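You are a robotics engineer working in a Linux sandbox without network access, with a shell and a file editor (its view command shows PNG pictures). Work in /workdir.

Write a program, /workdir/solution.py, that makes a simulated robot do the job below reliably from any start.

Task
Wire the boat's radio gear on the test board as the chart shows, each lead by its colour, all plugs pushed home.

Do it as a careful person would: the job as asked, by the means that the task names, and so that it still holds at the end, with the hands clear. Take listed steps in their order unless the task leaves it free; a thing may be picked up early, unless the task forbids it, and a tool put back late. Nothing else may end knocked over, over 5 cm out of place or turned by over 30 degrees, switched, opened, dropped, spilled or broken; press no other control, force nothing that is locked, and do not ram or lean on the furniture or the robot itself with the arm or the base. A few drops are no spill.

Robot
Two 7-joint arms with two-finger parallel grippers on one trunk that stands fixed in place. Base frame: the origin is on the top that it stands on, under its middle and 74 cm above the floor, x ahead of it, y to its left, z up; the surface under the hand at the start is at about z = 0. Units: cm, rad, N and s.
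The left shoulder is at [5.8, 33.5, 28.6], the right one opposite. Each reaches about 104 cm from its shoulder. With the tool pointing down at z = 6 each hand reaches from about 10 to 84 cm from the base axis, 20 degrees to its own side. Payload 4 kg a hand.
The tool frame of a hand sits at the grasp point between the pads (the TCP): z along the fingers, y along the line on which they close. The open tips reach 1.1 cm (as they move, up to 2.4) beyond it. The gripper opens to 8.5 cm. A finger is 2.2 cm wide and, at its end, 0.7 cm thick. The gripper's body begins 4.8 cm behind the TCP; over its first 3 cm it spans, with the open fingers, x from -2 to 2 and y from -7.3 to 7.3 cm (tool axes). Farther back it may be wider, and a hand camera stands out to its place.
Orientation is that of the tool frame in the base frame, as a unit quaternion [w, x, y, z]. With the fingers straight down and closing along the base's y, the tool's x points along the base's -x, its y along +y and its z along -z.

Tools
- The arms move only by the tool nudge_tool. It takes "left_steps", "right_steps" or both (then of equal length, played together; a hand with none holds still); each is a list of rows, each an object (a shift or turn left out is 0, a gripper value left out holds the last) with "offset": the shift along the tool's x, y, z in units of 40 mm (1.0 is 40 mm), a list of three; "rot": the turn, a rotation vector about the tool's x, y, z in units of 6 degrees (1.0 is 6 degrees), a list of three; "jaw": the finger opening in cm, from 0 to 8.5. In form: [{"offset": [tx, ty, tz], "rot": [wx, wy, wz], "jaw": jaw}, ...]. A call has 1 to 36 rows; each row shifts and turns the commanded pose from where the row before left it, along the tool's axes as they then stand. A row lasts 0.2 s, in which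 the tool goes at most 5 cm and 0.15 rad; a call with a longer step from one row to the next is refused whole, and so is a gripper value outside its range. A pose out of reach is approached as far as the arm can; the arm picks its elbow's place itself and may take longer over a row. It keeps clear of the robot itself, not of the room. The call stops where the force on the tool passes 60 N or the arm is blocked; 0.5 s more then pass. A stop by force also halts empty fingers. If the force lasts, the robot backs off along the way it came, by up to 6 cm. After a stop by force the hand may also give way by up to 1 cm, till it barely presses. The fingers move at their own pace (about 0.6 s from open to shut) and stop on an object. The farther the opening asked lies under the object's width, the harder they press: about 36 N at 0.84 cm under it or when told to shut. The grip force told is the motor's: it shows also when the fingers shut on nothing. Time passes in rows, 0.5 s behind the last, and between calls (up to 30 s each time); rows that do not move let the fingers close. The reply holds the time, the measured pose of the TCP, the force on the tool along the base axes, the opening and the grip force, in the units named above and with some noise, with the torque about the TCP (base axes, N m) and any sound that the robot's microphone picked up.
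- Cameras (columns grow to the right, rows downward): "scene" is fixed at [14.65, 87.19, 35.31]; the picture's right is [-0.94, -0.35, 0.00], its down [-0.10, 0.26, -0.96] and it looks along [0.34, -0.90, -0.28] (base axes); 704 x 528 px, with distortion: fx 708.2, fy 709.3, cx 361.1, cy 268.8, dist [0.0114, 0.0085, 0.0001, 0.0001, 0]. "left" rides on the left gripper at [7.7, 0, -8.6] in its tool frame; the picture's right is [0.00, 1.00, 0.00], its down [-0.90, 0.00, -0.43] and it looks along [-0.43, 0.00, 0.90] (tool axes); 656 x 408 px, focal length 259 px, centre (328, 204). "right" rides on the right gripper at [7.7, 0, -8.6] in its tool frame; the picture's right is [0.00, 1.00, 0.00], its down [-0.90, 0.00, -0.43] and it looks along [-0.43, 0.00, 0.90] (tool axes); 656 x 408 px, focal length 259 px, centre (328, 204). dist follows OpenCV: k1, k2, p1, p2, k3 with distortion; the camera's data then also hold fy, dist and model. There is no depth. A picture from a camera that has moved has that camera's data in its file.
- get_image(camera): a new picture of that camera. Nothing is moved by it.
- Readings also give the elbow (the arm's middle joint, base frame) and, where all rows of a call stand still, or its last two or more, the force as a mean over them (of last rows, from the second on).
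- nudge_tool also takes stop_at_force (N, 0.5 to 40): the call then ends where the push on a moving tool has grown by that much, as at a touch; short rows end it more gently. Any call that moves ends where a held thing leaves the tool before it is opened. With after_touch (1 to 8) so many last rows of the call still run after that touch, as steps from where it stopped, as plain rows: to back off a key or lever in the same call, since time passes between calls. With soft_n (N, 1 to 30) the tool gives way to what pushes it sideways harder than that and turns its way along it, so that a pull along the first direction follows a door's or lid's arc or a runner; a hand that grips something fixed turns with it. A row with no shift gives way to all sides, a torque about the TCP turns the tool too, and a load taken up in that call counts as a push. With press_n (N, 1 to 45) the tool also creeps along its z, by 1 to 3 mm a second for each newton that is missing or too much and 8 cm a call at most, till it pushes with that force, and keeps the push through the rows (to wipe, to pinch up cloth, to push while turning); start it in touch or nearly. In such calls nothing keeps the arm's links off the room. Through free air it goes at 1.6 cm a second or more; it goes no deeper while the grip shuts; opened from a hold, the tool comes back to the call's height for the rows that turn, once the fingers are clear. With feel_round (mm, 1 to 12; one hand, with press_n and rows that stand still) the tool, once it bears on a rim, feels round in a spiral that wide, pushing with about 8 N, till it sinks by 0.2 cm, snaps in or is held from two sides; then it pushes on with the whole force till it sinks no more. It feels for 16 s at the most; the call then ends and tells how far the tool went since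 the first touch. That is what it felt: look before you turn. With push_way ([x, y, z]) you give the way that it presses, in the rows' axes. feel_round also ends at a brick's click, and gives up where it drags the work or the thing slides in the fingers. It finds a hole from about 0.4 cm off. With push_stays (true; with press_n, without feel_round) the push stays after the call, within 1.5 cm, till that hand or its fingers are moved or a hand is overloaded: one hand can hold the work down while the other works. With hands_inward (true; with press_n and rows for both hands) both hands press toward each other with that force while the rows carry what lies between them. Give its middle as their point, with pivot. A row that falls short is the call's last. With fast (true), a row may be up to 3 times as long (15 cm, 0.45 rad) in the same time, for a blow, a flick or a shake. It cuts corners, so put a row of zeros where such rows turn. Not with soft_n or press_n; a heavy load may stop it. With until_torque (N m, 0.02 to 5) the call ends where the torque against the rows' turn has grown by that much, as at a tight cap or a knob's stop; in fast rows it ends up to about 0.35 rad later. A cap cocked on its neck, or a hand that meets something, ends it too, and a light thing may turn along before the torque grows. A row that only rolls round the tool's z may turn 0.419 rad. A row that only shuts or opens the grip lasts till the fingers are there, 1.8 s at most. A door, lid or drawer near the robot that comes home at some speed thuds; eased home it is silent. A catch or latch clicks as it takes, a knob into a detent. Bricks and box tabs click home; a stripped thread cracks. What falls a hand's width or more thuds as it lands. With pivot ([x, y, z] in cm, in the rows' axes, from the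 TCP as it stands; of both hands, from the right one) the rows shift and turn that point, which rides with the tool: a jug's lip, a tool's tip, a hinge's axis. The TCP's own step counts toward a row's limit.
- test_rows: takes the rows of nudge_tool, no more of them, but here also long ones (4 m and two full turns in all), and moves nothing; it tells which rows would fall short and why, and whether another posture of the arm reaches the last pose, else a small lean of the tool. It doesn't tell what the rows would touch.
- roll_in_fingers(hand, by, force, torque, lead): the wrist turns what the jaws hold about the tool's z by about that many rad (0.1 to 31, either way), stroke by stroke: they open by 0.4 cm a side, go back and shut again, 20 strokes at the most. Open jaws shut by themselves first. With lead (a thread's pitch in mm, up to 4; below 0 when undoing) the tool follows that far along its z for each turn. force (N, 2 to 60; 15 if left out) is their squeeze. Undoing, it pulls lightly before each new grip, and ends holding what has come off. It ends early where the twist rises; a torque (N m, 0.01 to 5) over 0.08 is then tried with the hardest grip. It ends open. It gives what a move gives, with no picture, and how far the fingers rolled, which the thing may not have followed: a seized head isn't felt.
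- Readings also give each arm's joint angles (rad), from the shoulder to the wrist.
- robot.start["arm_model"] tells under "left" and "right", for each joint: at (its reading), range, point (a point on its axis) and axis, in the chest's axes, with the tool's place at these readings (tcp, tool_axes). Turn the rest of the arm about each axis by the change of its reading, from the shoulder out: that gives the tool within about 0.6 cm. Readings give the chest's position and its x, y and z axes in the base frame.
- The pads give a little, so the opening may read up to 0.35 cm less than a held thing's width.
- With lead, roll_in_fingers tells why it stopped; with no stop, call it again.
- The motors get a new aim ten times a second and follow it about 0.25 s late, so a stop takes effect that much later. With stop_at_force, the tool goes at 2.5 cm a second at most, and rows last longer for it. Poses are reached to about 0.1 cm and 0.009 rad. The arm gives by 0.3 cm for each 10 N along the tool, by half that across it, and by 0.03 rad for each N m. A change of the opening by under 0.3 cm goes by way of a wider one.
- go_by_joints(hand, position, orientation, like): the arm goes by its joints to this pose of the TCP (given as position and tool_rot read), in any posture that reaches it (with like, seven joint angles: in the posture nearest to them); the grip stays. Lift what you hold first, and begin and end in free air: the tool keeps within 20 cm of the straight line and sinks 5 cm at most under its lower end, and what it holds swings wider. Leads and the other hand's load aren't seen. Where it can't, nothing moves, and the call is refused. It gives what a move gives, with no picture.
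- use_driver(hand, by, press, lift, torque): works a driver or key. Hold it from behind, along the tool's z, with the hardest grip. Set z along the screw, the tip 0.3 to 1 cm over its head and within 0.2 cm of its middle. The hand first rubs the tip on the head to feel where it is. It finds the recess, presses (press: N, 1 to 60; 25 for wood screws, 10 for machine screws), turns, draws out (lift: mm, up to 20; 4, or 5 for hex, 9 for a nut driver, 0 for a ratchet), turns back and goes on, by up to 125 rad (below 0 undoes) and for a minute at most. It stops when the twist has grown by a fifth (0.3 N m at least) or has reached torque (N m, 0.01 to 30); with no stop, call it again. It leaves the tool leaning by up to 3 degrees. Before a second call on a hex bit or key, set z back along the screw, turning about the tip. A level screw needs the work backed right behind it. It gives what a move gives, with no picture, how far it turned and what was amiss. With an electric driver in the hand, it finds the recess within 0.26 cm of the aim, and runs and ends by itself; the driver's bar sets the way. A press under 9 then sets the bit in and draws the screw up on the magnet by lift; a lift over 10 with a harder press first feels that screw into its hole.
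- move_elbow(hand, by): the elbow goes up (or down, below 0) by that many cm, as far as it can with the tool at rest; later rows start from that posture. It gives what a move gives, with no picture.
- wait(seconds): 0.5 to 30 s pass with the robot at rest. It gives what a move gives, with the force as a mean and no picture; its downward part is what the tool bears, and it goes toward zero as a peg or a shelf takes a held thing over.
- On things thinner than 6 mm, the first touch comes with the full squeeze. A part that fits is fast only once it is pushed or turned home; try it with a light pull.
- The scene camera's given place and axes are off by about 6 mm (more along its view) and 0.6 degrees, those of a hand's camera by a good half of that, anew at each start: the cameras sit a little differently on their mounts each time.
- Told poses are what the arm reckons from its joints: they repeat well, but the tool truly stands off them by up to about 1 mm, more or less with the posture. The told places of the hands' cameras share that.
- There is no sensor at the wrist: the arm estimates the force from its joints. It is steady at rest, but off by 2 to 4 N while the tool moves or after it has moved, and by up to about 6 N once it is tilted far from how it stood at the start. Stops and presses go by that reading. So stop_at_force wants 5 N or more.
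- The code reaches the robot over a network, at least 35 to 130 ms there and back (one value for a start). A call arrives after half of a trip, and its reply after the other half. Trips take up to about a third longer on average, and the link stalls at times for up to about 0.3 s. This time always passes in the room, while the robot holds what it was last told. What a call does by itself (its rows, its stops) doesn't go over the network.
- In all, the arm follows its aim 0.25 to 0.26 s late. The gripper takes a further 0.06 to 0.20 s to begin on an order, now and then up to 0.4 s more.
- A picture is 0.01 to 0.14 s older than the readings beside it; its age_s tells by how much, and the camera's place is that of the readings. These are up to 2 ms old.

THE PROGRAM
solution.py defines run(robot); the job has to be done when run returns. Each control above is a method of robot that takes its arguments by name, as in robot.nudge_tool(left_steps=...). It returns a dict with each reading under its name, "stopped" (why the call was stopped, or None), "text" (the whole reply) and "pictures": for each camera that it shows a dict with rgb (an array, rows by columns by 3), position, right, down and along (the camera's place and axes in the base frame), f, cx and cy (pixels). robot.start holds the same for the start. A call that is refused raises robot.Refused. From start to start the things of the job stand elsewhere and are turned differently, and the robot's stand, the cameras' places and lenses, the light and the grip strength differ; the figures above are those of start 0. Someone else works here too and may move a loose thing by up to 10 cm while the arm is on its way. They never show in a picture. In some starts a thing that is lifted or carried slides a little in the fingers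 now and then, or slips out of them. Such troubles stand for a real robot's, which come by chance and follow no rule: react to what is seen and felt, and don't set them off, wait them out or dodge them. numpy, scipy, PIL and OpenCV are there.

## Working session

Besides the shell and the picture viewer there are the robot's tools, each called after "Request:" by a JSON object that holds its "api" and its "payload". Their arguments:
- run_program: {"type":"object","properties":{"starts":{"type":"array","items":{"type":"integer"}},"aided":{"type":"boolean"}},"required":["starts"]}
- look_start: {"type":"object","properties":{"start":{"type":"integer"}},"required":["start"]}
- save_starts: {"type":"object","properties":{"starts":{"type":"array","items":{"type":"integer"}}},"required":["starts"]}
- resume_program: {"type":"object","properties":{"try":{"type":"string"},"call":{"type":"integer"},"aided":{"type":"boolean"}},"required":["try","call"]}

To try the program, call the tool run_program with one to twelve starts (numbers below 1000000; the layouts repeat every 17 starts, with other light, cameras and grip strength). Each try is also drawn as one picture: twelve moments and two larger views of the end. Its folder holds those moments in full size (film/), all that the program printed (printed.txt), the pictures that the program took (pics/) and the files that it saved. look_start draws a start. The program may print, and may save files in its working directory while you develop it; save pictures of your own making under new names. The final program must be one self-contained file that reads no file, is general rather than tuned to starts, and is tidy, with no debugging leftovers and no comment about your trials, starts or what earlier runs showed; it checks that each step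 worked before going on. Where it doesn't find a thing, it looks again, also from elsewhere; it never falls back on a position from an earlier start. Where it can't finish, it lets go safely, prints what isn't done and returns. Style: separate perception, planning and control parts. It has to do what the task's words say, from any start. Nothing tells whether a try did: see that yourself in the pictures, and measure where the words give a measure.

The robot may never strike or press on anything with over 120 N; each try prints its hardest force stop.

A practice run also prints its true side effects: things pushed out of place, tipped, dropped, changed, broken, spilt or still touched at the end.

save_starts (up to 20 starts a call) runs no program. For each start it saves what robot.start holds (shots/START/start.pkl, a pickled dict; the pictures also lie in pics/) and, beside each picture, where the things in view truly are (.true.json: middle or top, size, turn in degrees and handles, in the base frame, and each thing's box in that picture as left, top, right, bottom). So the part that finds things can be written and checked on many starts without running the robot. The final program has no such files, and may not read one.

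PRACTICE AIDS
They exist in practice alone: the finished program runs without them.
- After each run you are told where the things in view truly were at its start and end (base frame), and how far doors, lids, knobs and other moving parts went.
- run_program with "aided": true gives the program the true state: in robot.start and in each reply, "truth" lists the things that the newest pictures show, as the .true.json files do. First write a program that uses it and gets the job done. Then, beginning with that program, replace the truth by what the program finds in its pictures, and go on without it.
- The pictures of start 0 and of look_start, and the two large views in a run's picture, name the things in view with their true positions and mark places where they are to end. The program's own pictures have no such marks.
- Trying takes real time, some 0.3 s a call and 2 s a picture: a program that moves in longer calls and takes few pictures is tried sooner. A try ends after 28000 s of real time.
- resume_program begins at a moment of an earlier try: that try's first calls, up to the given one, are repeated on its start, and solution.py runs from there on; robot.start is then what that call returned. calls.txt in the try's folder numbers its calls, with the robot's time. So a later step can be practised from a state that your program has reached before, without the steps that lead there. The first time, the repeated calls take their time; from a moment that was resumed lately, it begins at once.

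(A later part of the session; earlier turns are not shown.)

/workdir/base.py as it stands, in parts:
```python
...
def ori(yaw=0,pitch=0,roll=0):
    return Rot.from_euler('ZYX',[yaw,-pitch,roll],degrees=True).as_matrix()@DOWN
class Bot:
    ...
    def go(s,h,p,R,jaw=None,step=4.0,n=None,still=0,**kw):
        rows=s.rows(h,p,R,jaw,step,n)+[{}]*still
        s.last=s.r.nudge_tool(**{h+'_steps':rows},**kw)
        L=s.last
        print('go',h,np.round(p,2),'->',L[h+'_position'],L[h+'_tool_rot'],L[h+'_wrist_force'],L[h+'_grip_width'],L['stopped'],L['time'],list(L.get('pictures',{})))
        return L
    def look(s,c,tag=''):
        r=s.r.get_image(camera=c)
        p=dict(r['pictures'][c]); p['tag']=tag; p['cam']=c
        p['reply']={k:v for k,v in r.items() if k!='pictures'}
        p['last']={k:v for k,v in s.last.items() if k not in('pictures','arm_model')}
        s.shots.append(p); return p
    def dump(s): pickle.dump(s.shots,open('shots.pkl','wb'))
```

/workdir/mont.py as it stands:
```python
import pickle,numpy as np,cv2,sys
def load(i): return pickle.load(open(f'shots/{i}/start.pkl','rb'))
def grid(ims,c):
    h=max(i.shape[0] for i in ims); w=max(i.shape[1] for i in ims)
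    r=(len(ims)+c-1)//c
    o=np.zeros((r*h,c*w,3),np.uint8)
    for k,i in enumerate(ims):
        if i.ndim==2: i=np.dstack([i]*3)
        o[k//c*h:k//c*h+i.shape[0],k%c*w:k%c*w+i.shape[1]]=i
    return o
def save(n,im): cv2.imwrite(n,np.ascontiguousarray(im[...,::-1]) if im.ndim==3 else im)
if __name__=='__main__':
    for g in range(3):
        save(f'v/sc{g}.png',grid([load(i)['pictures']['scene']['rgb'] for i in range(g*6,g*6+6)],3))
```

Request:
{"api": "run_program", "payload": {"starts": [0], "aided": true}}

```text
start 0: the program ran to its end; ended at 26 s after 30 calls; force stops 0; side effects: none; picture: runs/002_start0/film.png
truly, at the start (base frame, cm): red lead middle [29.0, 14.0, 0.3]; red plug middle [38.2, 19.2, 0.7], turned -86.0 degrees; red plug middle [38.9, 10.2, 0.7], turned -86.0 degrees; yellow lead middle [25.7, 31.0, 0.3]; yellow plug middle [35.9, 33.9, 0.7], turned -99.0 degrees; yellow plug middle [34.4, 25.0, 0.7], turned -99.0 degrees; white lead middle [22.5, -4.8, 0.4]; white plug middle [31.5, 3.1, 0.7], turned -78.0 degrees; white plug middle [33.2, -8.4, 0.7], turned -75.0 degrees; blue lead middle [23.6, -12.7, 0.4]; blue plug middle [34.1, -14.6, 0.7], turned -123.0 degrees; blue plug middle [29.6, -21.6, 0.7], turned -123.0 degrees; wiring chart middle [63.7, 17.3, 13.3], turned -91.0 degrees
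truly, at the end (base frame, cm): red lead middle [29.0, 14.0, 0.3]; red plug middle [38.2, 19.2, 0.7], turned -86.0 degrees; red plug middle [38.9, 10.2, 0.7], turned -86.0 degrees; yellow lead middle [25.7, 31.0, 0.3]; yellow plug middle [35.9, 33.9, 0.7], turned -99.0 degrees; yellow plug middle [34.4, 25.0, 0.7], turned -99.0 degrees; white lead middle [22.5, -4.8, 0.4]; white plug middle [31.5, 3.1, 0.7], turned -78.0 degrees; white plug middle [33.2, -8.4, 0.7], turned -75.0 degrees; blue lead middle [23.6, -12.7, 0.4]; blue plug middle [34.1, -14.6, 0.7], turned -123.0 degrees; blue plug middle [29.6, -21.6, 0.7], turned -123.0 degrees; wiring chart middle [63.7, 17.3, 13.3], turned -91.0 degrees
', 'centre': [34.4, 25.0, 0.7], 'size': [1.4, 1.4, 4.6], 'yaw': -99.0, 'tilt': 90, 'foot_top_z': [0.0, 1.4]}, {'name': 'white lead', 'centre': [22.5, -4.8, 0.4], 'corners': [[18.4, -1.4, 0.2], [19.2, -9.5, 0.2], [31.0, -9.0, 0.8], [29.2, 2.6, 0.7]], 'top_z': 0.8}, {'name': 'white plug', 'centre': [31.5, 3.1, 0.7], 'size': [1.4, 1.4, 5.0], 'yaw': -78.0, 'tilt': 90, 'foot_top_z': [0.0, 1.4]}, {'name': 'white plug', 'centre': [33.2, -8.4, 0.7], 'size': [1.4, 1.4, 5.0], 'yaw': -75.0, 'tilt': 88, 'foot_top_z': [0.0, 1.5]}, {'name': 'blue lead', 'centre': [23.6, -12.7, 0.4], 'corners': [[18.0, -12.8, 0.5], [27.6, -20.4, 0.7], [32.2, -13.3, 0.7], [20.9, -7.8, 0.5]], 'top_z': 0.7}, {'name': 'blue plug', 'centre': [34.1, -14.6, 0.7], 'size': [1.4, 1.4, 5.0], 'yaw': -123.0, 'tilt': 90, 'foot_top_z': [0.0, 1.4]}, {'name': 'blue plug', 'centre': [29.6, -21.6, 0.7], 'size': [1.4, 1.4, 5.0], 'yaw': -123.0, 'tilt': 90, 'foot_top_z': [0.0, 1.4]}, {'name': 'wiring chart', 'centre': [63.7, 17.3, 13.3], 'size': [42.0, 19.3, 26.5], 'yaw': -91.0, 'tilt': 0, 'foot_top_z': [0.0, 26.5]}]}
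go right [ 42 -18   7] -> [41.98, -17.99, 6.92] [-0.003, -0.001, 1.0, 0.0] [-0.4, 0.2, -0.1] 8.52 None 7.3 []
go right [42 -8  7] -> [42.01, -7.91, 7.04] [0.002, 0.0, 1.0, -0.002] [0.7, -1.2, -1.1] 8.52 None 8.8 []
go right [42  3  7] -> [41.94, 2.98, 6.97] [0.0, 0.002, 1.0, 0.002] [0.0, -1.7, 0.6] 8.52 None 10.0 []
go right [42 12  7] -> [41.97, 12.05, 7.01] [-0.001, -0.002, 1.0, 0.0] [-2.2, -0.5, 0.8] 8.52 None 11.3 []
go right [42 20  7] -> [41.96, 19.92, 7.02] [-0.001, -0.001, 1.0, -0.001] [-0.2, -2.0, 0.2] 8.52 None 12.4 []
go right [44 20  9] -> [44.08, 20.01, 9.1] [0.216, 0.002, 0.976, 0.004] [-1.7, 4.5, 0.6] 8.52 None 13.9 []
go right [44 12  9] -> [44.01, 11.92, 9.03] [0.219, 0.001, 0.976, 0.0] [1.1, 1.6, -0.7] 8.52 None 15.2 []
go right [44  3  9] -> [44.02, 3.04, 9.09] [0.215, -0.001, 0.977, -0.001] [0.0, 0.8, 0.5] 8.52 None 16.5 []
go right [44 -8  9] -> [43.99, -7.96, 9.03] [0.215, 0.0, 0.977, -0.002] [-1.6, 3.2, -0.1] 8.52 None 17.9 []
go right [ 44 -18   9] -> [44.07, -18.05, 9.01] [0.218, -0.001, 0.976, 0.001] [-1.1, 1.2, -0.5] 8.52 None 19.3 []
go right [38.9 10.2  5. ] -> [38.88, 10.23, 4.91] [-0.174, 0.0, 0.985, -0.003] [0.3, -2.4, 0.4] 8.52 None 22.0 []
go right [31.5  3.1  5. ] -> [31.53, 3.11, 5.0] [-0.172, 0.0, 0.985, 0.002] [0.8, -0.7, -0.2] 8.52 None 23.3 []
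go right [31.5  3.1 20. ] -> [31.58, 3.12, 19.99] [-0.002, 0.001, 1.0, -0.001] [-0.2, -0.4, 2.7] 0.0 None 25.5 []
```

```bash
cd /workdir; ls -R runs/002_start0 | head -70; head -c 2500 runs/002_start0/printed.txt; head -5 runs/002_start0/calls.txt | cut -c1-300; cat > t.py <<'E'
from mont import *
S=pickle.load(open('runs/002_start0/shots.pkl','rb'))
save('v/h.png',grid([s['rgb'][::-1,::-1] for s in S if s['cam']!='scene'],3))
E
python3 t.py
```

```text
runs/002_start0:
calls.txt
film
film.png
pics
printed.txt
shots.pkl
solution.py

runs/002_start0/film:
00_0s.png
01_5s.png
02_5s.png
03_10s.png
04_10s.png
05_15s.png
06_15s.png
07_22s.png
08_22s.png
09_23s.png
10_23s.png
11_26s.png

runs/002_start0/pics:
000_left.json
000_left.png
000_right.json
000_right.png
000_scene.json
000_scene.png
003_right.json
003_right.png
006_right.json
006_right.png
008_right.json
008_right.png
011_right.json
011_right.png
013_right.json
013_right.png
015_right.json
015_right.png
017_right.json
017_right.png
020_right.json
020_right.png
022_right.json
022_right.png
024_right.json
024_right.png
026_right.json
026_right.png
029_right.json
029_right.png
031_right.json
031_right.png
032_scene.json
032_scene.png
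034_right.json
034_right.png
dict_keys(['stopped', 'text', 'time', 'left_position', 'left_tool_rot', 'left_wrist_force', 'left_moment', 'left_grip_width', 'left_grasp_force', 'left_joint angles', 'left_elbow', 'right_position', 'right_tool_rot', 'right_wrist_force', 'right_moment', 'right_grip_width', 'right_grasp_force', 'right_joint angles', 'right_elbow', 'chest position', 'chest axes', 'truth', 'pictures', 'arm_model']) ['Refused', '__class__', '__delattr__', '__dict__', '__dir__', '__doc__', '__eq__', '__firstlineno__', '__format__', '__ge__', '__getattr__', '__getattribute__', '__getstate__', '__gt__', '__hash__', '__init__', '__init_subclass__', '__le__', '__lt__', '__module__', '__ne__', '__new__', '__reduce__', '__reduce_ex__', '__repr__', '__setattr__', '__sizeof__', '__static_attributes__', '__str__', '__subclasshook__', '__weakref__', '_answer', '_n', 'start']
go left [30 40 30] -> [29.94, 40.02, 29.96] [0.003, 0.001, 1.0, -0.001] [-2.7, -0.2, -0.4] 8.52 None 3.2 []
time: 3.2
left_position: [29.94, 40.02, 29.96]
left_tool_rot: [0.003, 0.001, 1.0, -0.001]
left_wrist_force: [-2.7, -0.2, -0.4]
left_moment: [0.05, -0.54, -0.05]
left_grip_width: 8.52
left_grasp_force: 0.0
left_joint angles: [-1.513, 0.731, -2.084, 1.976, 0.623, 1.574, 2.443]
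left_elbow: [6.1, 60.81, 60.3]
right_position: [45.53, -6.2, 28.18]
right_tool_rot: [0.0, 0.0, 1.0, 0.0]
right_wrist_force: [0.8, 0.0, -0.9]
right_moment: [0.0, 0.14, -0.03]
right_grip_width: 8.52
right_grasp_force: 0.1
right_joint angles: [0.426, 0.44, -0.26, 1.391, 0.113, 1.325, 2.452]
right_elbow: [22.39, -26.22, 66.69]
left joints allow a turn about the tool's z of: [1.222, -6.283]
chest position: [-0.01, -0.02, 28.58]
chest axes: [[1.0, 0.0001, 0.0], [-0.0001, 1.0, 0.0], [0.0, 0.0, 1.0]]
dict_keys(['stopped', 'text', 'time', 'left_position', 'left_tool_rot', 'left_wrist_force', 'left_moment', 'left_grip_width', 'left_grasp_force', 'left_joint angles', 'left_elbow', 'right_position', 'right_tool_rot', 'right_wrist_force', 'right_moment', 'right_grip_width', 'right_grasp_force', 'right_joint angles', 'right_elbow', "left joints allow a turn about the tool's z of", 'chest position', 'chest axes', 'truth', 'pictures'])
go right [30  0 28] -> [29.98, -0.08, 27.97] [-0.214, 0.001, 0.977, 0.0] [2.2, -2.9, -0.2] 8.52 None 4.9 []
{'stopped': None, 'text': 'taken', 'taken': '', 'truth': [{'name': 'red lead', 'centre': [29.0, 14.0, 0.3], 'corners': [[24.8, 17.6, 0.2], [24.8, 10.1, 0.2], [36.8, 10.0, 0.7], [36.2, 19.0, 0.7]], 'top_z': 0.7}, {'name1 3.2 s nudge_tool
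2 4.9 s nudge_tool
3 5.0 s get_image
4 7.3 s nudge_tool
5 7.4 s get_image
```

View /workdir/v/h.png

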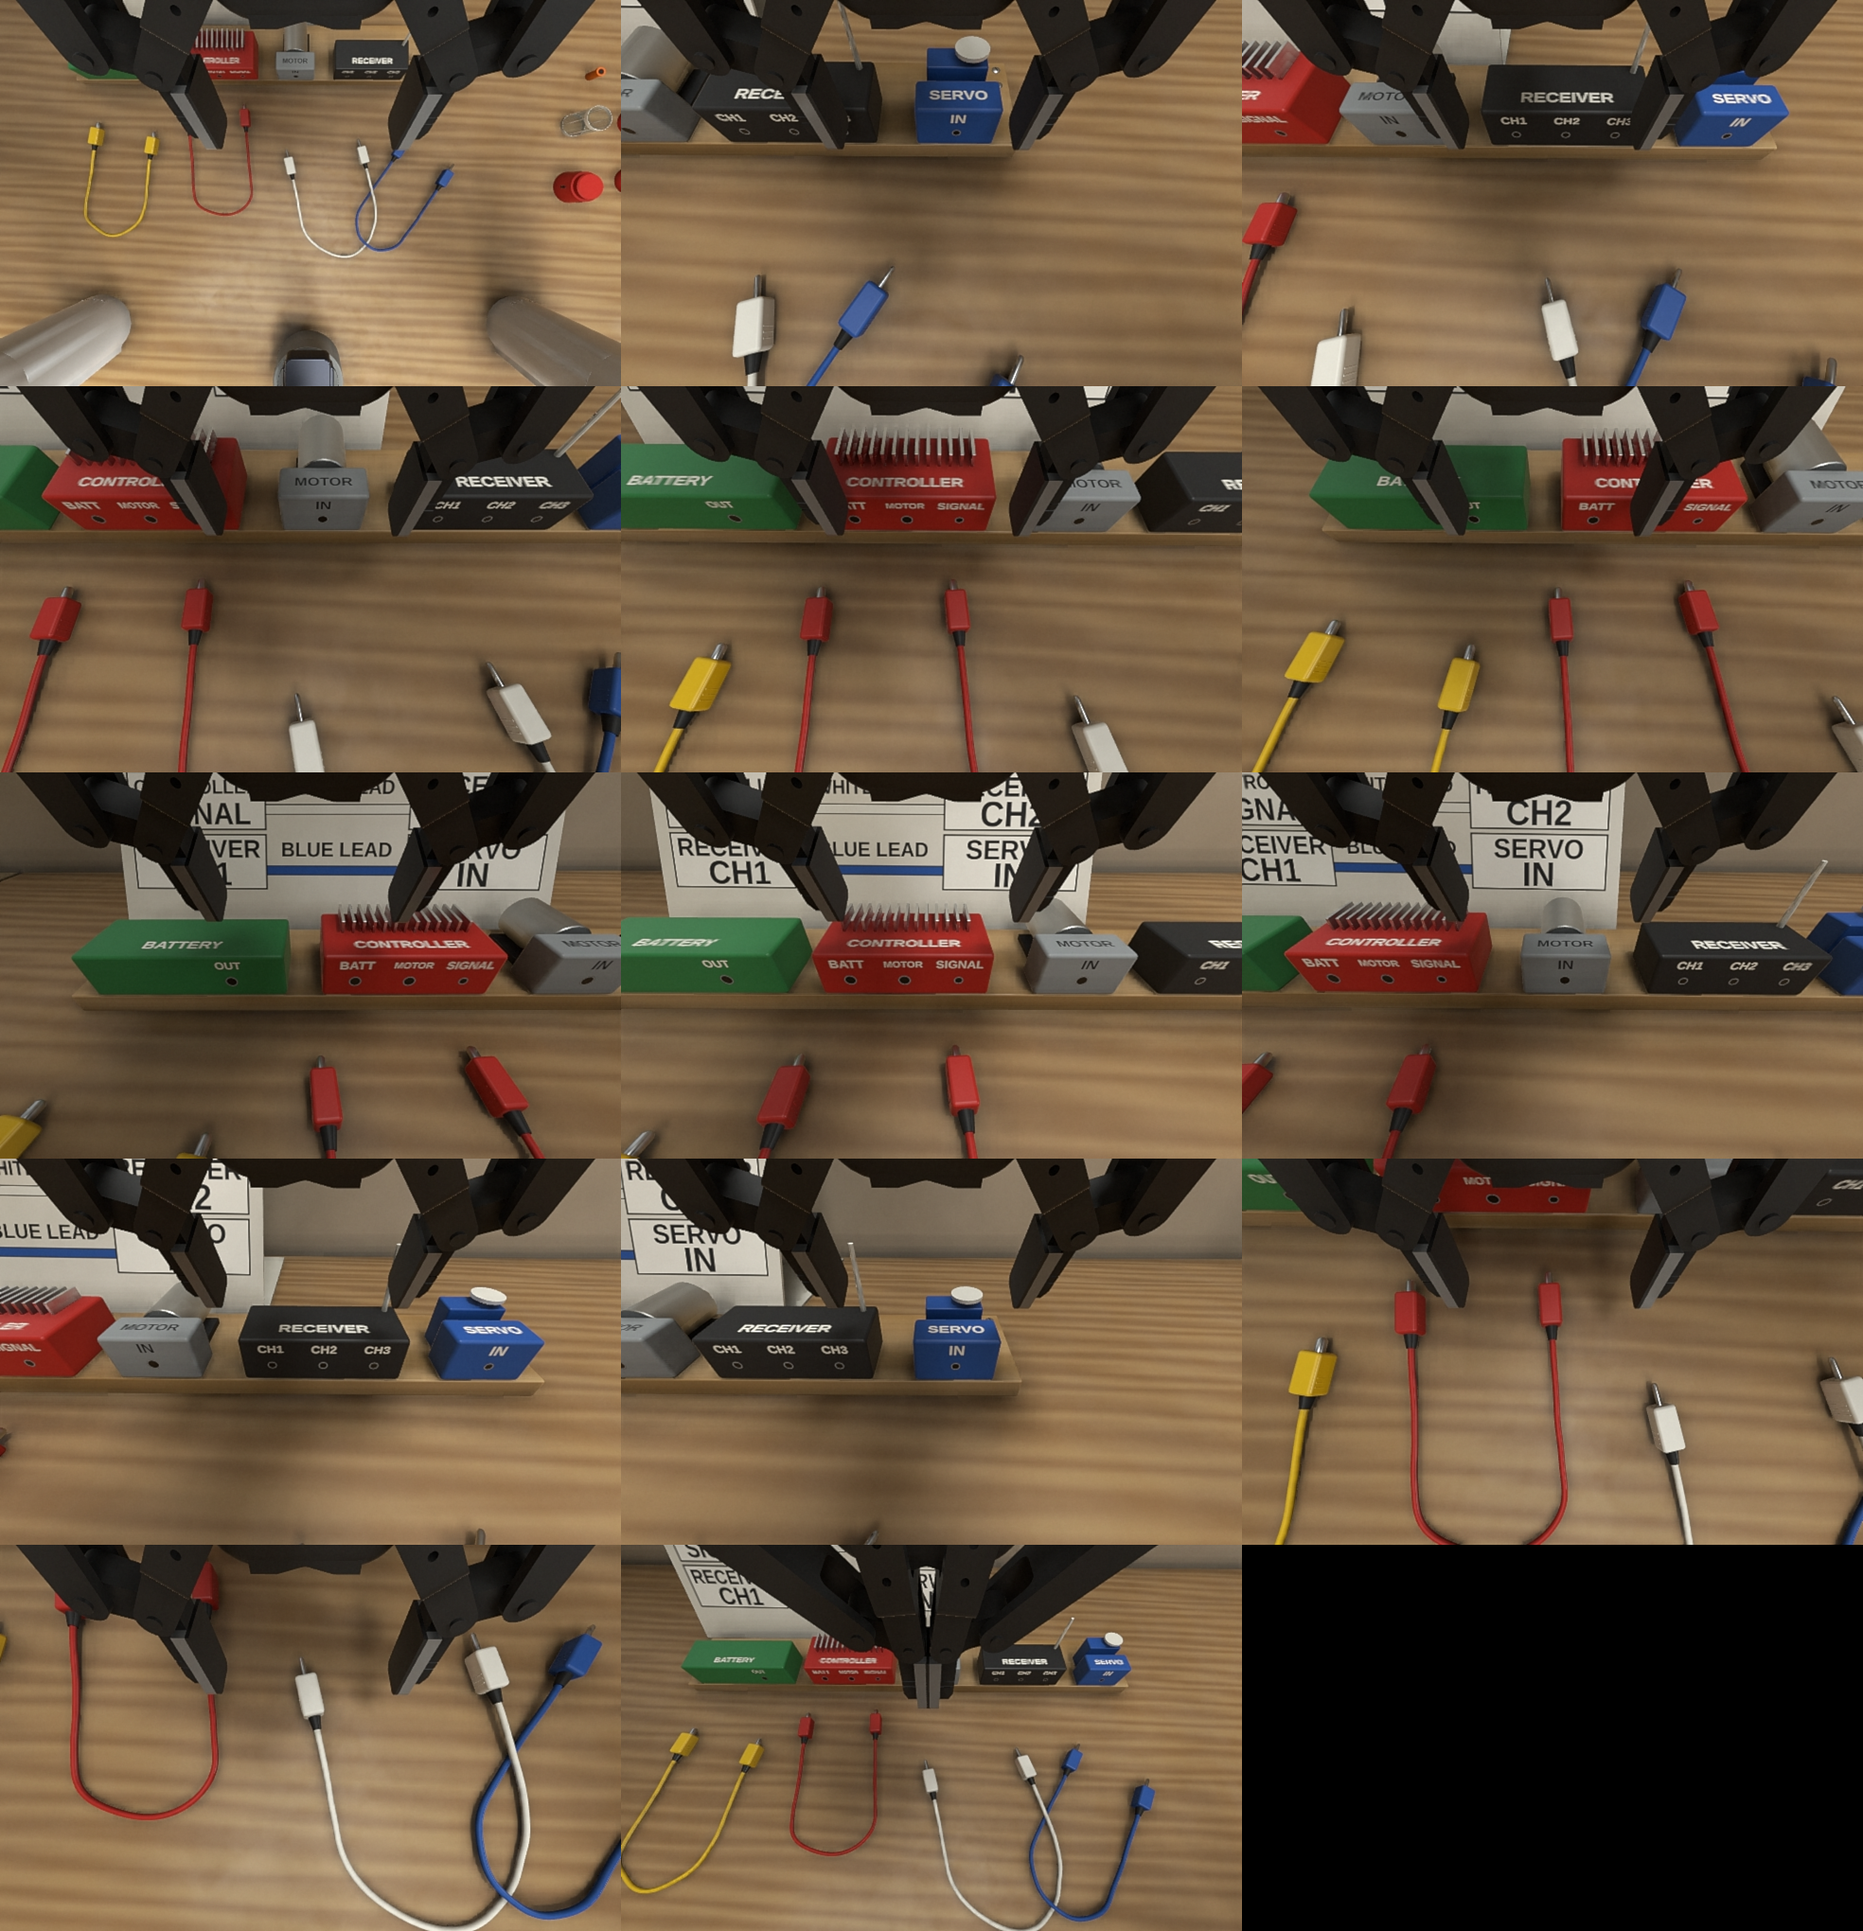

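```bash
cd /workdir; cat > t.py <<'E'
from mont import *
S=pickle.load(open('runs/002_start0/shots.pkl','rb'))
S=[s for s in S if s['cam']!='scene']
def crop(i,x,y,w=100,h=80,z=5):
    im=S[i]['rgb'][::-1,::-1]
    return cv2.resize(im[y-h//2:y+h//2,x-w//2:x+w//2],None,fx=z,fy=z,interpolation=cv2.INTER_CUBIC)
save('v/h.png',grid([crop(7,328,210),crop(9,315,205),crop(8,340,205),crop(1,255,322),crop(5,230,308),crop(13,325,140)],3))
E
python3 t.py; python3 -c "
from PIL import ImageFont,features
print(features.check('freetype2')); f=ImageFont.load_default(40); print(f, f.getname())"
```

```text
True
<PIL.ImageFont.FreeTypeFont object at 0x7f48327097f0> ('Aileron', 'Regular')
```

View /workdir/v/h.png

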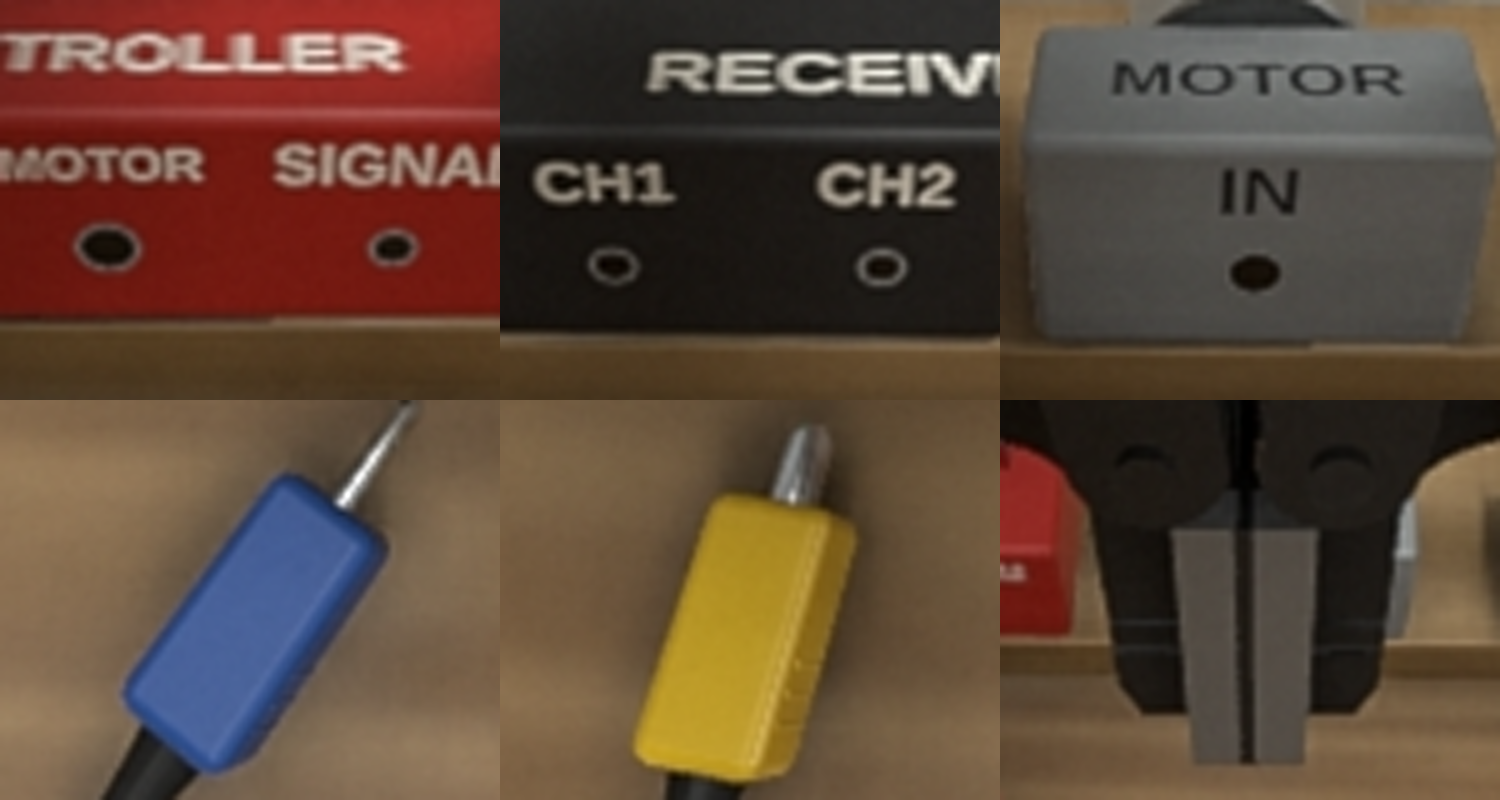

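```bash
cd /workdir; cat > geo.py <<'E'
from mont import *
from scipy.spatial.transform import Rotation as Rot
from scipy.optimize import least_squares
np.set_printoptions(precision=3,suppress=True,linewidth=160)
class Cam:
    def __init__(s,p,m=np.zeros(6)):
        R=np.array([p['right'],p['down'],p['along']]).T
        u,_,v=np.linalg.svd(R); R=u@v
        s.p=np.array(p['position'])+R@m[:3]; s.R=R@Rot.from_rotvec(m[3:6]).as_matrix()
        s.f=p['f']*(1+(m[6] if len(m)>6 else 0)); s.c=np.array([p['cx'],p['cy']])-0.5; s.rgb=p['rgb']
    def proj(s,X):
        Y=(np.asarray(X)-s.p)@s.R
        return Y[...,:2]/Y[...,2:]*s.f+s.c
    def ray(s,uv):
        uv=np.asarray(uv,float)
        return np.concatenate([(uv-s.c)/s.f,np.ones(uv.shape[:-1]+(1,))],-1)@s.R.T
    def plane(s,uv,z):
        r=s.ray(uv); return s.p+r*((z-s.p[2])/r[...,2:])
    def rect(s,o,a,b,ra,rb,res):
        A,B=np.meshgrid(np.arange(ra[0],ra[1]+1e-6,res),np.arange(rb[0],rb[1]+1e-6,res))
        uv=s.proj(np.asarray(o)+A[...,None]*np.asarray(a)+B[...,None]*np.asarray(b)).astype(np.float32)
        return cv2.remap(s.rgb,uv[...,0],uv[...,1],cv2.INTER_CUBIC)
def tri(obs):
    A=np.zeros((3,3));b=np.zeros(3)
    for c,uv in obs:
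        r=c.ray(uv); r/=np.linalg.norm(r); M=np.eye(3)-np.outer(r,r); A+=M;b+=M@c.p
    return np.linalg.solve(A,b)
E
cat > t.py <<'E'
from geo import *
S=pickle.load(open('runs/002_start0/shots.pkl','rb'))
S=[s for s in S if s['cam']!='scene']
C=[Cam(s) for s in S]
k=1968/1891
def ob(x,y):
    x*=k;y*=k; i=int(y//408)*3+int(x//656)
    return C[i],(655-x%656,407-y%408)
for o in [[(235,996),(738,995),(746,526)],[(360,996),(862,995),(1353,994),(100,527)],[(415,996),(917,995),(1408,994)],[(470,996),(972,995),(1463,994)],[(1588,995),(155,1385),(327,527)],[(276,1386),(748,1386),(1708,996)],[(328,1386),(800,1386),(1760,996)],[(379,1386),(852,1386),(1811,996)],[(971,1387),(496,1387),(971,135)]]:
    print(tri([ob(*a) for a in o]))
for s in S[:14:3]:
    q=s['last']['right_tool_rot']; R=Rot.from_quat([*q[1:],q[0]]).as_matrix(); c=Cam(s)
    print(R.T@(c.p-s['last']['right_position']),(R.T@c.R).ravel(),s['position'],s['age_s'])
E
python3 t.py
```

```text
[44.917 25.113  2.728]
[44.977 17.209  2.679]
[45.026 13.72   2.717]
[45.039 10.208  2.703]
[44.822  2.173  2.798]
[45.014 -5.502  2.731]
[45.012 -8.83   2.75 ]
[ 45.044 -12.121   2.737]
[ 44.96  -19.689   2.65 ]
[ 7.7   -0.011 -8.576] [ 0.002 -0.902 -0.431  1.     0.002  0.001 -0.    -0.431  0.902] [26.57 -0.08 38.98] 0.053
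[ 7.77  -0.027 -8.62 ] [ 0.002 -0.903 -0.429  1.     0.002  0.001 -0.    -0.429  0.903] [34.17  2.95 15.59] 0.051
[ 7.74   0.036 -8.61 ] [ 0.002 -0.902 -0.431  1.     0.002  0.     0.001 -0.431  0.902] [33.43 20.03 13.64] 0.029
[ 7.739  0.003 -8.637] [ 0.002 -0.903 -0.43   1.     0.002  0.     0.    -0.43   0.903] [33.34 -7.93 13.62] 0.024
[ 7.694 -0.011 -8.612] [ 0.002 -0.903 -0.429  1.     0.002  0.001  0.    -0.429  0.903] [27.21  3.06 15.71] 0.052
```

```bash
cd /workdir; cat base.py > solution.py; cat >> solution.py <<'E'
def run(robot):
    b=Bot(robot)
    def view(h,target,yaw,pitch,roll,dist):
        R=ori(yaw,pitch,roll)
        al=R@np.array([-0.43,0,0.903]); cam=np.array(target)-al*dist
        p=cam-R@np.array([7.72,0,-8.6])
        b.go(h,p,R,still=3); b.look(h,'cal')
    b.go('left',[30,40,30],ori())
    for h,ys in(('right',(2,-9)),('left',(14,5))):
        b.go(h,[35,ys[0],20],ori())
        for y in ys:
            for yaw,pitch,roll,d in [(0,25,0,15),(35,25,0,15),(35,0,0,17),(0,-10,0,17),(-35,0,0,17),(-35,25,0,15),(0,40,0,15),(0,20,25,17),(0,20,-25,17),(0,20,0,26)]:
                view(h,[45,y,2.7],yaw,pitch,roll,d)
        for j in (0,1.4,3.0):
            b.go(h,[40,12,18],ori(0,30),jaw=j,still=5); b.look(h,'jaw%g'%j)
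        b.go(h,[42,10.2,4],ori(0,-20),jaw=8.5,still=3); b.look(h,'plug')
        b.go(h,[35.5,3.1,4],ori(0,-20),still=3); b.look(h,'plug')
        b.go(h,[35.5,3.1,4],ori(50,0),still=3); b.look(h,'plug')
        b.go(h,[35.5,3.1,15],ori())
        b.go(h,[30,-35 if h=='right' else 35,30],ori())
    b.dump()
E
```

```text
(no output)
```

Request:
{"api": "run_program", "payload": {"starts": [0,17,34], "aided": true}}

```text
start 0: the program ran to its end; ended at 140 s after 111 calls; force stops 0; side effects: none; picture: runs/003_start0/film.png
truly, at the start (base frame, cm): red lead middle [29.0, 14.0, 0.3]; red plug middle [38.2, 19.2, 0.7], turned -86.0 degrees; red plug middle [38.9, 10.2, 0.7], turned -86.0 degrees; yellow lead middle [25.7, 31.0, 0.3]; yellow plug middle [35.9, 33.9, 0.7], turned -99.0 degrees; yellow plug middle [34.4, 25.0, 0.7], turned -99.0 degrees; white lead middle [22.5, -4.8, 0.4]; white plug middle [31.5, 3.1, 0.7], turned -78.0 degrees; white plug middle [33.2, -8.4, 0.7], turned -75.0 degrees; blue lead middle [23.6, -12.7, 0.4]; blue plug middle [34.1, -14.6, 0.7], turned -123.0 degrees; blue plug middle [29.6, -21.6, 0.7], turned -123.0 degrees; wiring chart middle [63.7, 17.3, 13.3], turned -91.0 degrees
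truly, at the end (base frame, cm): red lead middle [29.0, 14.0, 0.3]; red plug middle [38.2, 19.2, 0.7], turned -86.0 degrees; red plug middle [38.9, 10.2, 0.7], turned -86.0 degrees; yellow lead middle [25.7, 31.0, 0.3]; yellow plug middle [35.9, 33.9, 0.7], turned -99.0 degrees; yellow plug middle [34.4, 25.0, 0.7], turned -99.0 degrees; white lead middle [22.5, -4.8, 0.4]; white plug middle [31.5, 3.1, 0.7], turned -78.0 degrees; white plug middle [33.2, -8.4, 0.7], turned -75.0 degrees; blue lead middle [23.6, -12.7, 0.4]; blue plug middle [34.1, -14.6, 0.7], turned -123.0 degrees; blue plug middle [29.6, -21.6, 0.7], turned -123.0 degrees; wide tower ring middle [28.0, -42.0, 1.6], turned -90.0 degrees; lantern glazing middle [38.0, -42.5, 2.0], turned -90.0 degrees; lantern dome middle [29.0, -51.5, 1.4], turned -90.0 degrees; narrowest tower ring middle [38.5, -52.0, 1.6], turned -90.0 degrees
3 ] -> [42.77, 14.0, 7.35] [0.343, 0.003, 0.939, -0.003] [1.2, -0.2, -1.5] 8.52 None 92.2 []
go left [43.29 11.15  8.59] -> [43.31, 11.16, 8.52] [0.169, -0.041, 0.961, 0.214] [0.5, 1.3, -0.7] 8.52 None 94.5 []
go left [43.29 16.85  8.59] -> [43.25, 16.89, 8.63] [0.169, 0.037, 0.961, -0.215] [-3.4, 0.7, -1.2] 8.52 None 97.2 []
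go left [36.66 14.   15.5 ] -> [36.72, 14.02, 15.48] [0.173, 0.0, 0.985, 0.0] [-1.6, 0.6, -1.0] 8.52 None 99.3 []
go left [44.06  5.    7.72] -> [44.0, 4.99, 7.7] [0.219, 0.001, 0.976, 0.001] [-0.9, 0.3, -1.8] 8.52 None 101.4 []
go left [44.23  4.46  7.72] -> [44.27, 4.47, 7.68] [0.204, -0.293, 0.932, 0.068] [0.2, 0.2, -2.2] 8.52 None 103.7 []
go left [45.34  5.24  9.45] -> [45.29, 5.25, 9.5] [0.003, -0.3, 0.954, 0.0] [-0.9, 1.4, -0.7] 8.52 None 105.8 []
go left [46.58  5.    9.28] -> [46.57, 4.92, 9.26] [-0.088, 0.001, 0.996, -0.004] [-2.3, 0.4, -0.9] 8.52 None 108.1 []
go left [45.34  4.76  9.45] -> [45.44, 4.81, 9.42] [-0.002, 0.299, 0.954, 0.0] [-1.3, 1.4, -1.2] 8.52 None 110.4 []
go left [44.23  5.54  7.72] -> [44.18, 5.54, 7.67] [0.206, 0.293, 0.932, -0.062] [-2.6, 0.3, -0.5] 8.52 None 112.5 []
go left [42.79  5.    7.3 ] -> [42.75, 5.0, 7.34] [0.341, 0.001, 0.94, -0.003] [-0.1, 1.0, -0.8] 8.52 None 115.0 []
go left [43.29  2.15  8.59] -> [43.32, 2.16, 8.57] [0.171, -0.036, 0.961, 0.214] [0.4, -1.3, -1.8] 8.52 None 117.3 []
go left [43.29  7.85  8.59] -> [43.26, 7.83, 8.57] [0.168, 0.034, 0.962, -0.213] [-1.9, 0.1, -1.6] 8.52 None 120.0 []
go left [36.66  5.   15.5 ] -> [36.67, 5.05, 15.53] [0.175, 0.001, 0.985, 0.001] [-1.1, -0.5, -1.6] 8.52 None 122.1 []
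go left [40 12 18] -> [40.03, 12.02, 17.98] [0.259, 0.0, 0.966, -0.001] [-1.8, 1.0, -0.7] 0.0 None 124.4 []
go left [40 12 18] -> [39.93, 12.0, 17.99] [0.259, 0.0, 0.966, -0.001] [-1.4, 1.3, 0.2] 1.41 None 126.3 []
go left [40 12 18] -> [40.03, 12.02, 17.98] [0.259, 0.0, 0.966, -0.001] [-2.2, 1.2, -0.8] 3.0 None 128.2 []
go left [42.  10.2  4. ] -> [41.95, 10.17, 3.96] [-0.174, 0.0, 0.985, 0.002] [-2.3, 1.1, -3.3] 8.52 None 130.9 []
go left [35.5  3.1  4. ] -> [35.57, 3.12, 4.01] [-0.174, 0.0, 0.985, 0.001] [-1.8, 0.9, -1.4] 8.52 None 132.8 []
go left [35.5  3.1  4. ] -> [35.49, 3.09, 4.08] [0.0, -0.421, 0.907, -0.001] [-2.6, 2.0, -2.2] 8.52 None 135.7 []
go left [35.5  3.1 15. ] -> [35.49, 3.16, 15.01] [-0.001, -0.003, 1.0, -0.002] [-3.3, 1.5, -0.3] 8.52 None 137.8 []
go left [30 35 30] -> [30.03, 34.92, 30.11] [0.001, 0.002, 1.0, -0.001] [-1.9, -0.7, 0.1] 8.52 None 140.2 []

start 17: the program ran to its end; ended at 135 s after 111 calls; force stops 0; side effects: none; picture: runs/003_start17/film.png
truly, at the start (base frame, cm): red lead middle [29.0, 14.0, 0.3]; red plug middle [38.3, 19.2, 0.7], turned -86.0 degrees; red plug middle [38.9, 10.2, 0.7], turned -86.0 degrees; yellow lead middle [25.7, 31.0, 0.3]; yellow plug middle [35.9, 33.9, 0.7], turned -99.0 degrees; yellow plug middle [34.4, 25.0, 0.7], turned -99.0 degrees; white lead middle [22.5, -4.8, 0.4]; white plug middle [31.5, 3.1, 0.7], turned -78.0 degrees; white plug middle [33.2, -8.5, 0.7], turned -75.0 degrees; blue lead middle [23.6, -12.7, 0.4]; blue plug middle [34.1, -14.6, 0.7], turned -123.0 degrees; blue plug middle [29.5, -21.7, 0.7], turned -123.0 degrees; wiring chart middle [63.7, 17.3, 13.3], turned -91.0 degrees
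truly, at the end (base frame, cm): red lead middle [29.0, 14.0, 0.3]; red plug middle [38.3, 19.2, 0.7], turned -86.0 degrees; red plug middle [38.9, 10.2, 0.7], turned -86.0 degrees; yellow lead middle [25.7, 31.0, 0.3]; yellow plug middle [35.9, 33.9, 0.7], turned -99.0 degrees; yellow plug middle [34.4, 25.0, 0.7], turned -99.0 degrees; white lead middle [22.5, -4.8, 0.4]; white plug middle [31.5, 3.1, 0.7], turned -78.0 degrees; white plug middle [33.2, -8.5, 0.7], turned -75.0 degrees; blue lead middle [23.6, -12.7, 0.4]; blue plug middle [34.1, -14.6, 0.7], turned -123.0 degrees; blue plug middle [29.5, -21.7, 0.7], turned -123.0 degrees; wide tower ring middle [28.0, -42.0, 1.6], turned -90.0 degrees; lantern glazing middle [38.0, -42.5, 2.0], turned -90.0 degrees; lantern dome middle [29.0, -51.5, 1.4], turned -90.0 degrees; narrowest tower ring middle [38.5, -52.0, 1.6], turned -90.0 degrees
]
go left [42.79 14.    7.3 ] -> [42.79, 14.02, 7.36] [0.341, 0.001, 0.94, 0.0] [-1.5, 1.2, 1.0] 8.5 None 89.4 []
go left [43.29 11.15  8.59] -> [43.32, 11.17, 8.57] [0.169, -0.039, 0.962, 0.211] [0.9, 0.5, 0.0] 8.5 None 91.6 []
go left [43.29 16.85  8.59] -> [43.31, 16.8, 8.61] [0.17, 0.036, 0.962, -0.211] [0.0, 0.1, 1.0] 8.5 None 94.2 []
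go left [36.66 14.   15.5 ] -> [36.67, 14.03, 15.53] [0.174, 0.001, 0.985, 0.002] [-0.2, 0.1, 0.4] 8.5 None 96.2 []
go left [44.06  5.    7.72] -> [44.05, 5.0, 7.68] [0.216, 0.0, 0.976, -0.002] [0.5, 1.2, -0.1] 8.5 None 98.2 []
go left [44.23  4.46  7.72] -> [44.22, 4.45, 7.73] [0.207, -0.293, 0.931, 0.063] [-0.5, -0.2, 1.2] 8.5 None 100.4 []
go left [45.34  5.24  9.45] -> [45.34, 5.24, 9.45] [0.0, -0.3, 0.954, 0.002] [-1.3, -0.8, 0.2] 8.5 None 102.4 []
go left [46.58  5.    9.28] -> [46.59, 5.04, 9.31] [-0.088, -0.002, 0.996, -0.001] [-0.6, -1.6, -0.3] 8.5 None 104.5 []
go left [45.34  4.76  9.45] -> [45.39, 4.78, 9.45] [0.0, 0.301, 0.954, 0.002] [-0.4, -0.5, 0.3] 8.5 None 106.7 []
go left [44.23  5.54  7.72] -> [44.22, 5.52, 7.71] [0.208, 0.295, 0.93, -0.067] [-0.9, -1.3, 1.0] 8.5 None 108.7 []
go left [42.79  5.    7.3 ] -> [42.78, 5.0, 7.31] [0.341, -0.001, 0.94, 0.001] [-1.0, 0.9, 1.5] 8.5 None 111.1 []
go left [43.29  2.15  8.59] -> [43.27, 2.11, 8.61] [0.171, -0.038, 0.961, 0.213] [-0.2, 0.4, 0.5] 8.5 None 113.3 []
go left [43.29  7.85  8.59] -> [43.27, 7.83, 8.59] [0.167, 0.038, 0.962, -0.212] [-0.6, 0.0, 0.0] 8.5 None 115.9 []
go left [36.66  5.   15.5 ] -> [36.66, 5.03, 15.45] [0.176, -0.002, 0.984, -0.002] [-0.6, -0.2, 1.3] 8.5 None 117.9 []
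go left [40 12 18] -> [40.02, 12.03, 18.02] [0.258, -0.001, 0.966, 0.0] [0.8, 0.8, 1.6] 0.0 None 120.1 []
go left [40 12 18] -> [40.02, 12.03, 18.02] [0.258, -0.001, 0.966, 0.0] [0.8, 0.6, 1.9] 1.4 None 121.9 []
go left [40 12 18] -> [39.94, 11.95, 17.98] [0.258, 0.004, 0.966, -0.002] [-0.2, 0.9, 1.5] 3.0 None 123.7 []
go left [42.  10.2  4. ] -> [42.0, 10.32, 3.97] [-0.175, -0.001, 0.985, 0.001] [-0.1, -0.8, 0.5] 8.5 None 126.3 []
go left [35.5  3.1  4. ] -> [35.59, 3.07, 4.01] [-0.171, 0.0, 0.985, -0.001] [-0.3, 0.7, -0.4] 8.5 None 128.1 []
go left [35.5  3.1  4. ] -> [35.5, 3.14, 4.0] [0.001, -0.425, 0.905, 0.001] [-1.5, -0.6, -1.2] 8.5 None 130.9 []
go left [35.5  3.1 15. ] -> [35.54, 3.06, 15.02] [-0.004, 0.003, 1.0, -0.001] [-0.5, -1.2, -1.0] 8.5 None 132.9 []
go left [30 35 30] -> [29.76, 34.99, 30.09] [0.003, -0.002, 1.0, -0.002] [0.8, -1.1, 0.6] 8.5 None 135.2 []

start 34: the program ran to its end; ended at 126 s after 111 calls; force stops 0; side effects: none; picture: runs/003_start34/film.png
truly, at the start (base frame, cm): red lead middle [29.0, 14.0, 0.3]; red plug middle [38.3, 19.2, 0.7], turned -86.0 degrees; red plug middle [38.9, 10.2, 0.7], turned -86.0 degrees; yellow lead middle [25.7, 31.0, 0.3]; yellow plug middle [35.9, 33.9, 0.7], turned -99.0 degrees; yellow plug middle [34.4, 25.0, 0.7], turned -99.0 degrees; white lead middle [22.5, -4.8, 0.4]; white plug middle [31.5, 3.1, 0.7], turned -78.0 degrees; white plug middle [33.2, -8.5, 0.7], turned -75.0 degrees; blue lead middle [23.6, -12.7, 0.4]; blue plug middle [34.1, -14.6, 0.7], turned -123.0 degrees; blue plug middle [29.5, -21.7, 0.7], turned -123.0 degrees; wiring chart middle [63.7, 17.3, 13.3], turned -91.0 degrees
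truly, at the end (base frame, cm): red lead middle [29.0, 14.0, 0.3]; red plug middle [38.3, 19.2, 0.7], turned -86.0 degrees; red plug middle [38.9, 10.2, 0.7], turned -86.0 degrees; yellow lead middle [25.7, 31.0, 0.3]; yellow plug middle [35.9, 33.9, 0.7], turned -99.0 degrees; yellow plug middle [34.4, 25.0, 0.7], turned -99.0 degrees; white lead middle [22.5, -4.8, 0.4]; white plug middle [31.5, 3.1, 0.7], turned -78.0 degrees; white plug middle [33.2, -8.5, 0.7], turned -75.0 degrees; blue lead middle [23.6, -12.7, 0.4]; blue plug middle [34.1, -14.6, 0.7], turned -123.0 degrees; blue plug middle [29.5, -21.7, 0.7], turned -123.0 degrees; wide tower ring middle [28.0, -42.0, 1.6], turned -90.0 degrees; lantern glazing middle [38.0, -42.5, 2.0], turned -90.0 degrees; lantern dome middle [29.0, -51.5, 1.4], turned -90.0 degrees; narrowest tower ring middle [38.5, -52.0, 1.6], turned -90.0 degrees
 ] -> [42.92, 14.15, 7.29] [0.332, 0.028, 0.943, -0.006] [2.6, -3.0, 1.6] 8.51 None 87.8 []
go left [43.29 11.15  8.59] -> [43.01, 14.24, 7.31] [0.328, 0.025, 0.944, -0.003] [2.1, -3.3, 2.1] 8.51 None 88.7 []
go left [43.29 16.85  8.59] -> [43.29, 16.82, 8.63] [0.172, 0.036, 0.962, -0.21] [-0.9, -1.1, 2.5] 8.51 None 91.0 []
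go left [36.66 14.   15.5 ] -> [36.67, 14.06, 15.55] [0.172, 0.001, 0.985, -0.001] [0.2, -1.3, 1.7] 8.51 None 93.0 []
go left [44.06  5.    7.72] -> [41.66, 8.05, 10.29] [0.199, -0.001, 0.98, -0.001] [0.5, -1.0, 2.1] 8.51 None 94.4 []
go left [44.23  4.46  7.72] -> [41.77, 8.12, 10.3] [0.201, -0.005, 0.98, 0.0] [-0.4, -2.1, 1.9] 8.51 None 95.3 []
go left [45.34  5.24  9.45] -> [45.36, 5.19, 9.48] [-0.003, -0.3, 0.954, 0.0] [0.1, 0.0, 0.9] 8.51 None 97.7 []
go left [46.58  5.    9.28] -> [46.54, 4.99, 9.35] [-0.085, -0.002, 0.996, -0.002] [-0.2, 0.9, -0.7] 8.51 None 100.0 []
go left [45.34  4.76  9.45] -> [45.38, 4.79, 9.4] [0.0, 0.301, 0.954, 0.003] [0.9, -1.4, 1.3] 8.51 None 102.2 []
go left [44.23  5.54  7.72] -> [44.18, 5.53, 7.7] [0.206, 0.292, 0.932, -0.067] [0.7, -0.9, 3.2] 8.51 None 104.3 []
go left [42.79  5.    7.3 ] -> [43.62, 5.33, 7.49] [0.272, 0.165, 0.947, -0.036] [1.7, -1.6, 1.7] 8.51 None 105.8 []
go left [43.29  2.15  8.59] -> [43.64, 5.33, 7.52] [0.272, 0.165, 0.947, -0.036] [1.6, -1.6, 1.9] 8.51 None 106.6 []
go left [43.29  7.85  8.59] -> [43.23, 7.84, 8.63] [0.166, 0.037, 0.962, -0.213] [-2.0, -0.8, 1.2] 8.51 None 108.7 []
go left [36.66  5.   15.5 ] -> [37.69, 5.5, 14.47] [0.175, 0.005, 0.984, -0.034] [1.6, -0.4, 1.6] 8.51 None 110.4 []
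go left [40 12 18] -> [40.03, 12.02, 17.97] [0.259, 0.0, 0.966, -0.001] [1.6, -1.9, 2.1] 0.0 None 112.5 []
go left [40 12 18] -> [40.02, 12.02, 17.97] [0.259, 0.001, 0.966, -0.001] [1.7, -1.9, 2.2] 1.41 None 114.3 []
go left [40 12 18] -> [40.03, 12.02, 17.97] [0.259, 0.001, 0.966, -0.001] [1.7, -2.1, 2.3] 3.0 None 116.2 []
go left [42.  10.2  4. ] -> [41.87, 10.17, 4.06] [-0.175, -0.003, 0.985, -0.001] [-0.4, 0.0, -0.8] 8.51 None 118.9 []
go left [35.5  3.1  4. ] -> [36.12, 3.81, 3.94] [-0.174, 0.0, 0.985, 0.001] [0.2, 2.5, -0.6] 8.51 None 120.1 []
go left [35.5  3.1  4. ] -> [35.91, 3.47, 3.95] [-0.066, -0.273, 0.96, -0.004] [-0.6, 0.1, -0.3] 8.51 None 122.0 []
go left [35.5  3.1 15. ] -> [35.92, 3.5, 5.24] [-0.061, -0.243, 0.968, -0.003] [-0.8, 0.1, -0.5] 8.51 None 122.8 []
go left [30 35 30] -> [29.83, 35.09, 29.93] [0.002, 0.0, 1.0, -0.003] [-0.8, -0.9, 0.1] 8.51 None 125.8 []
```

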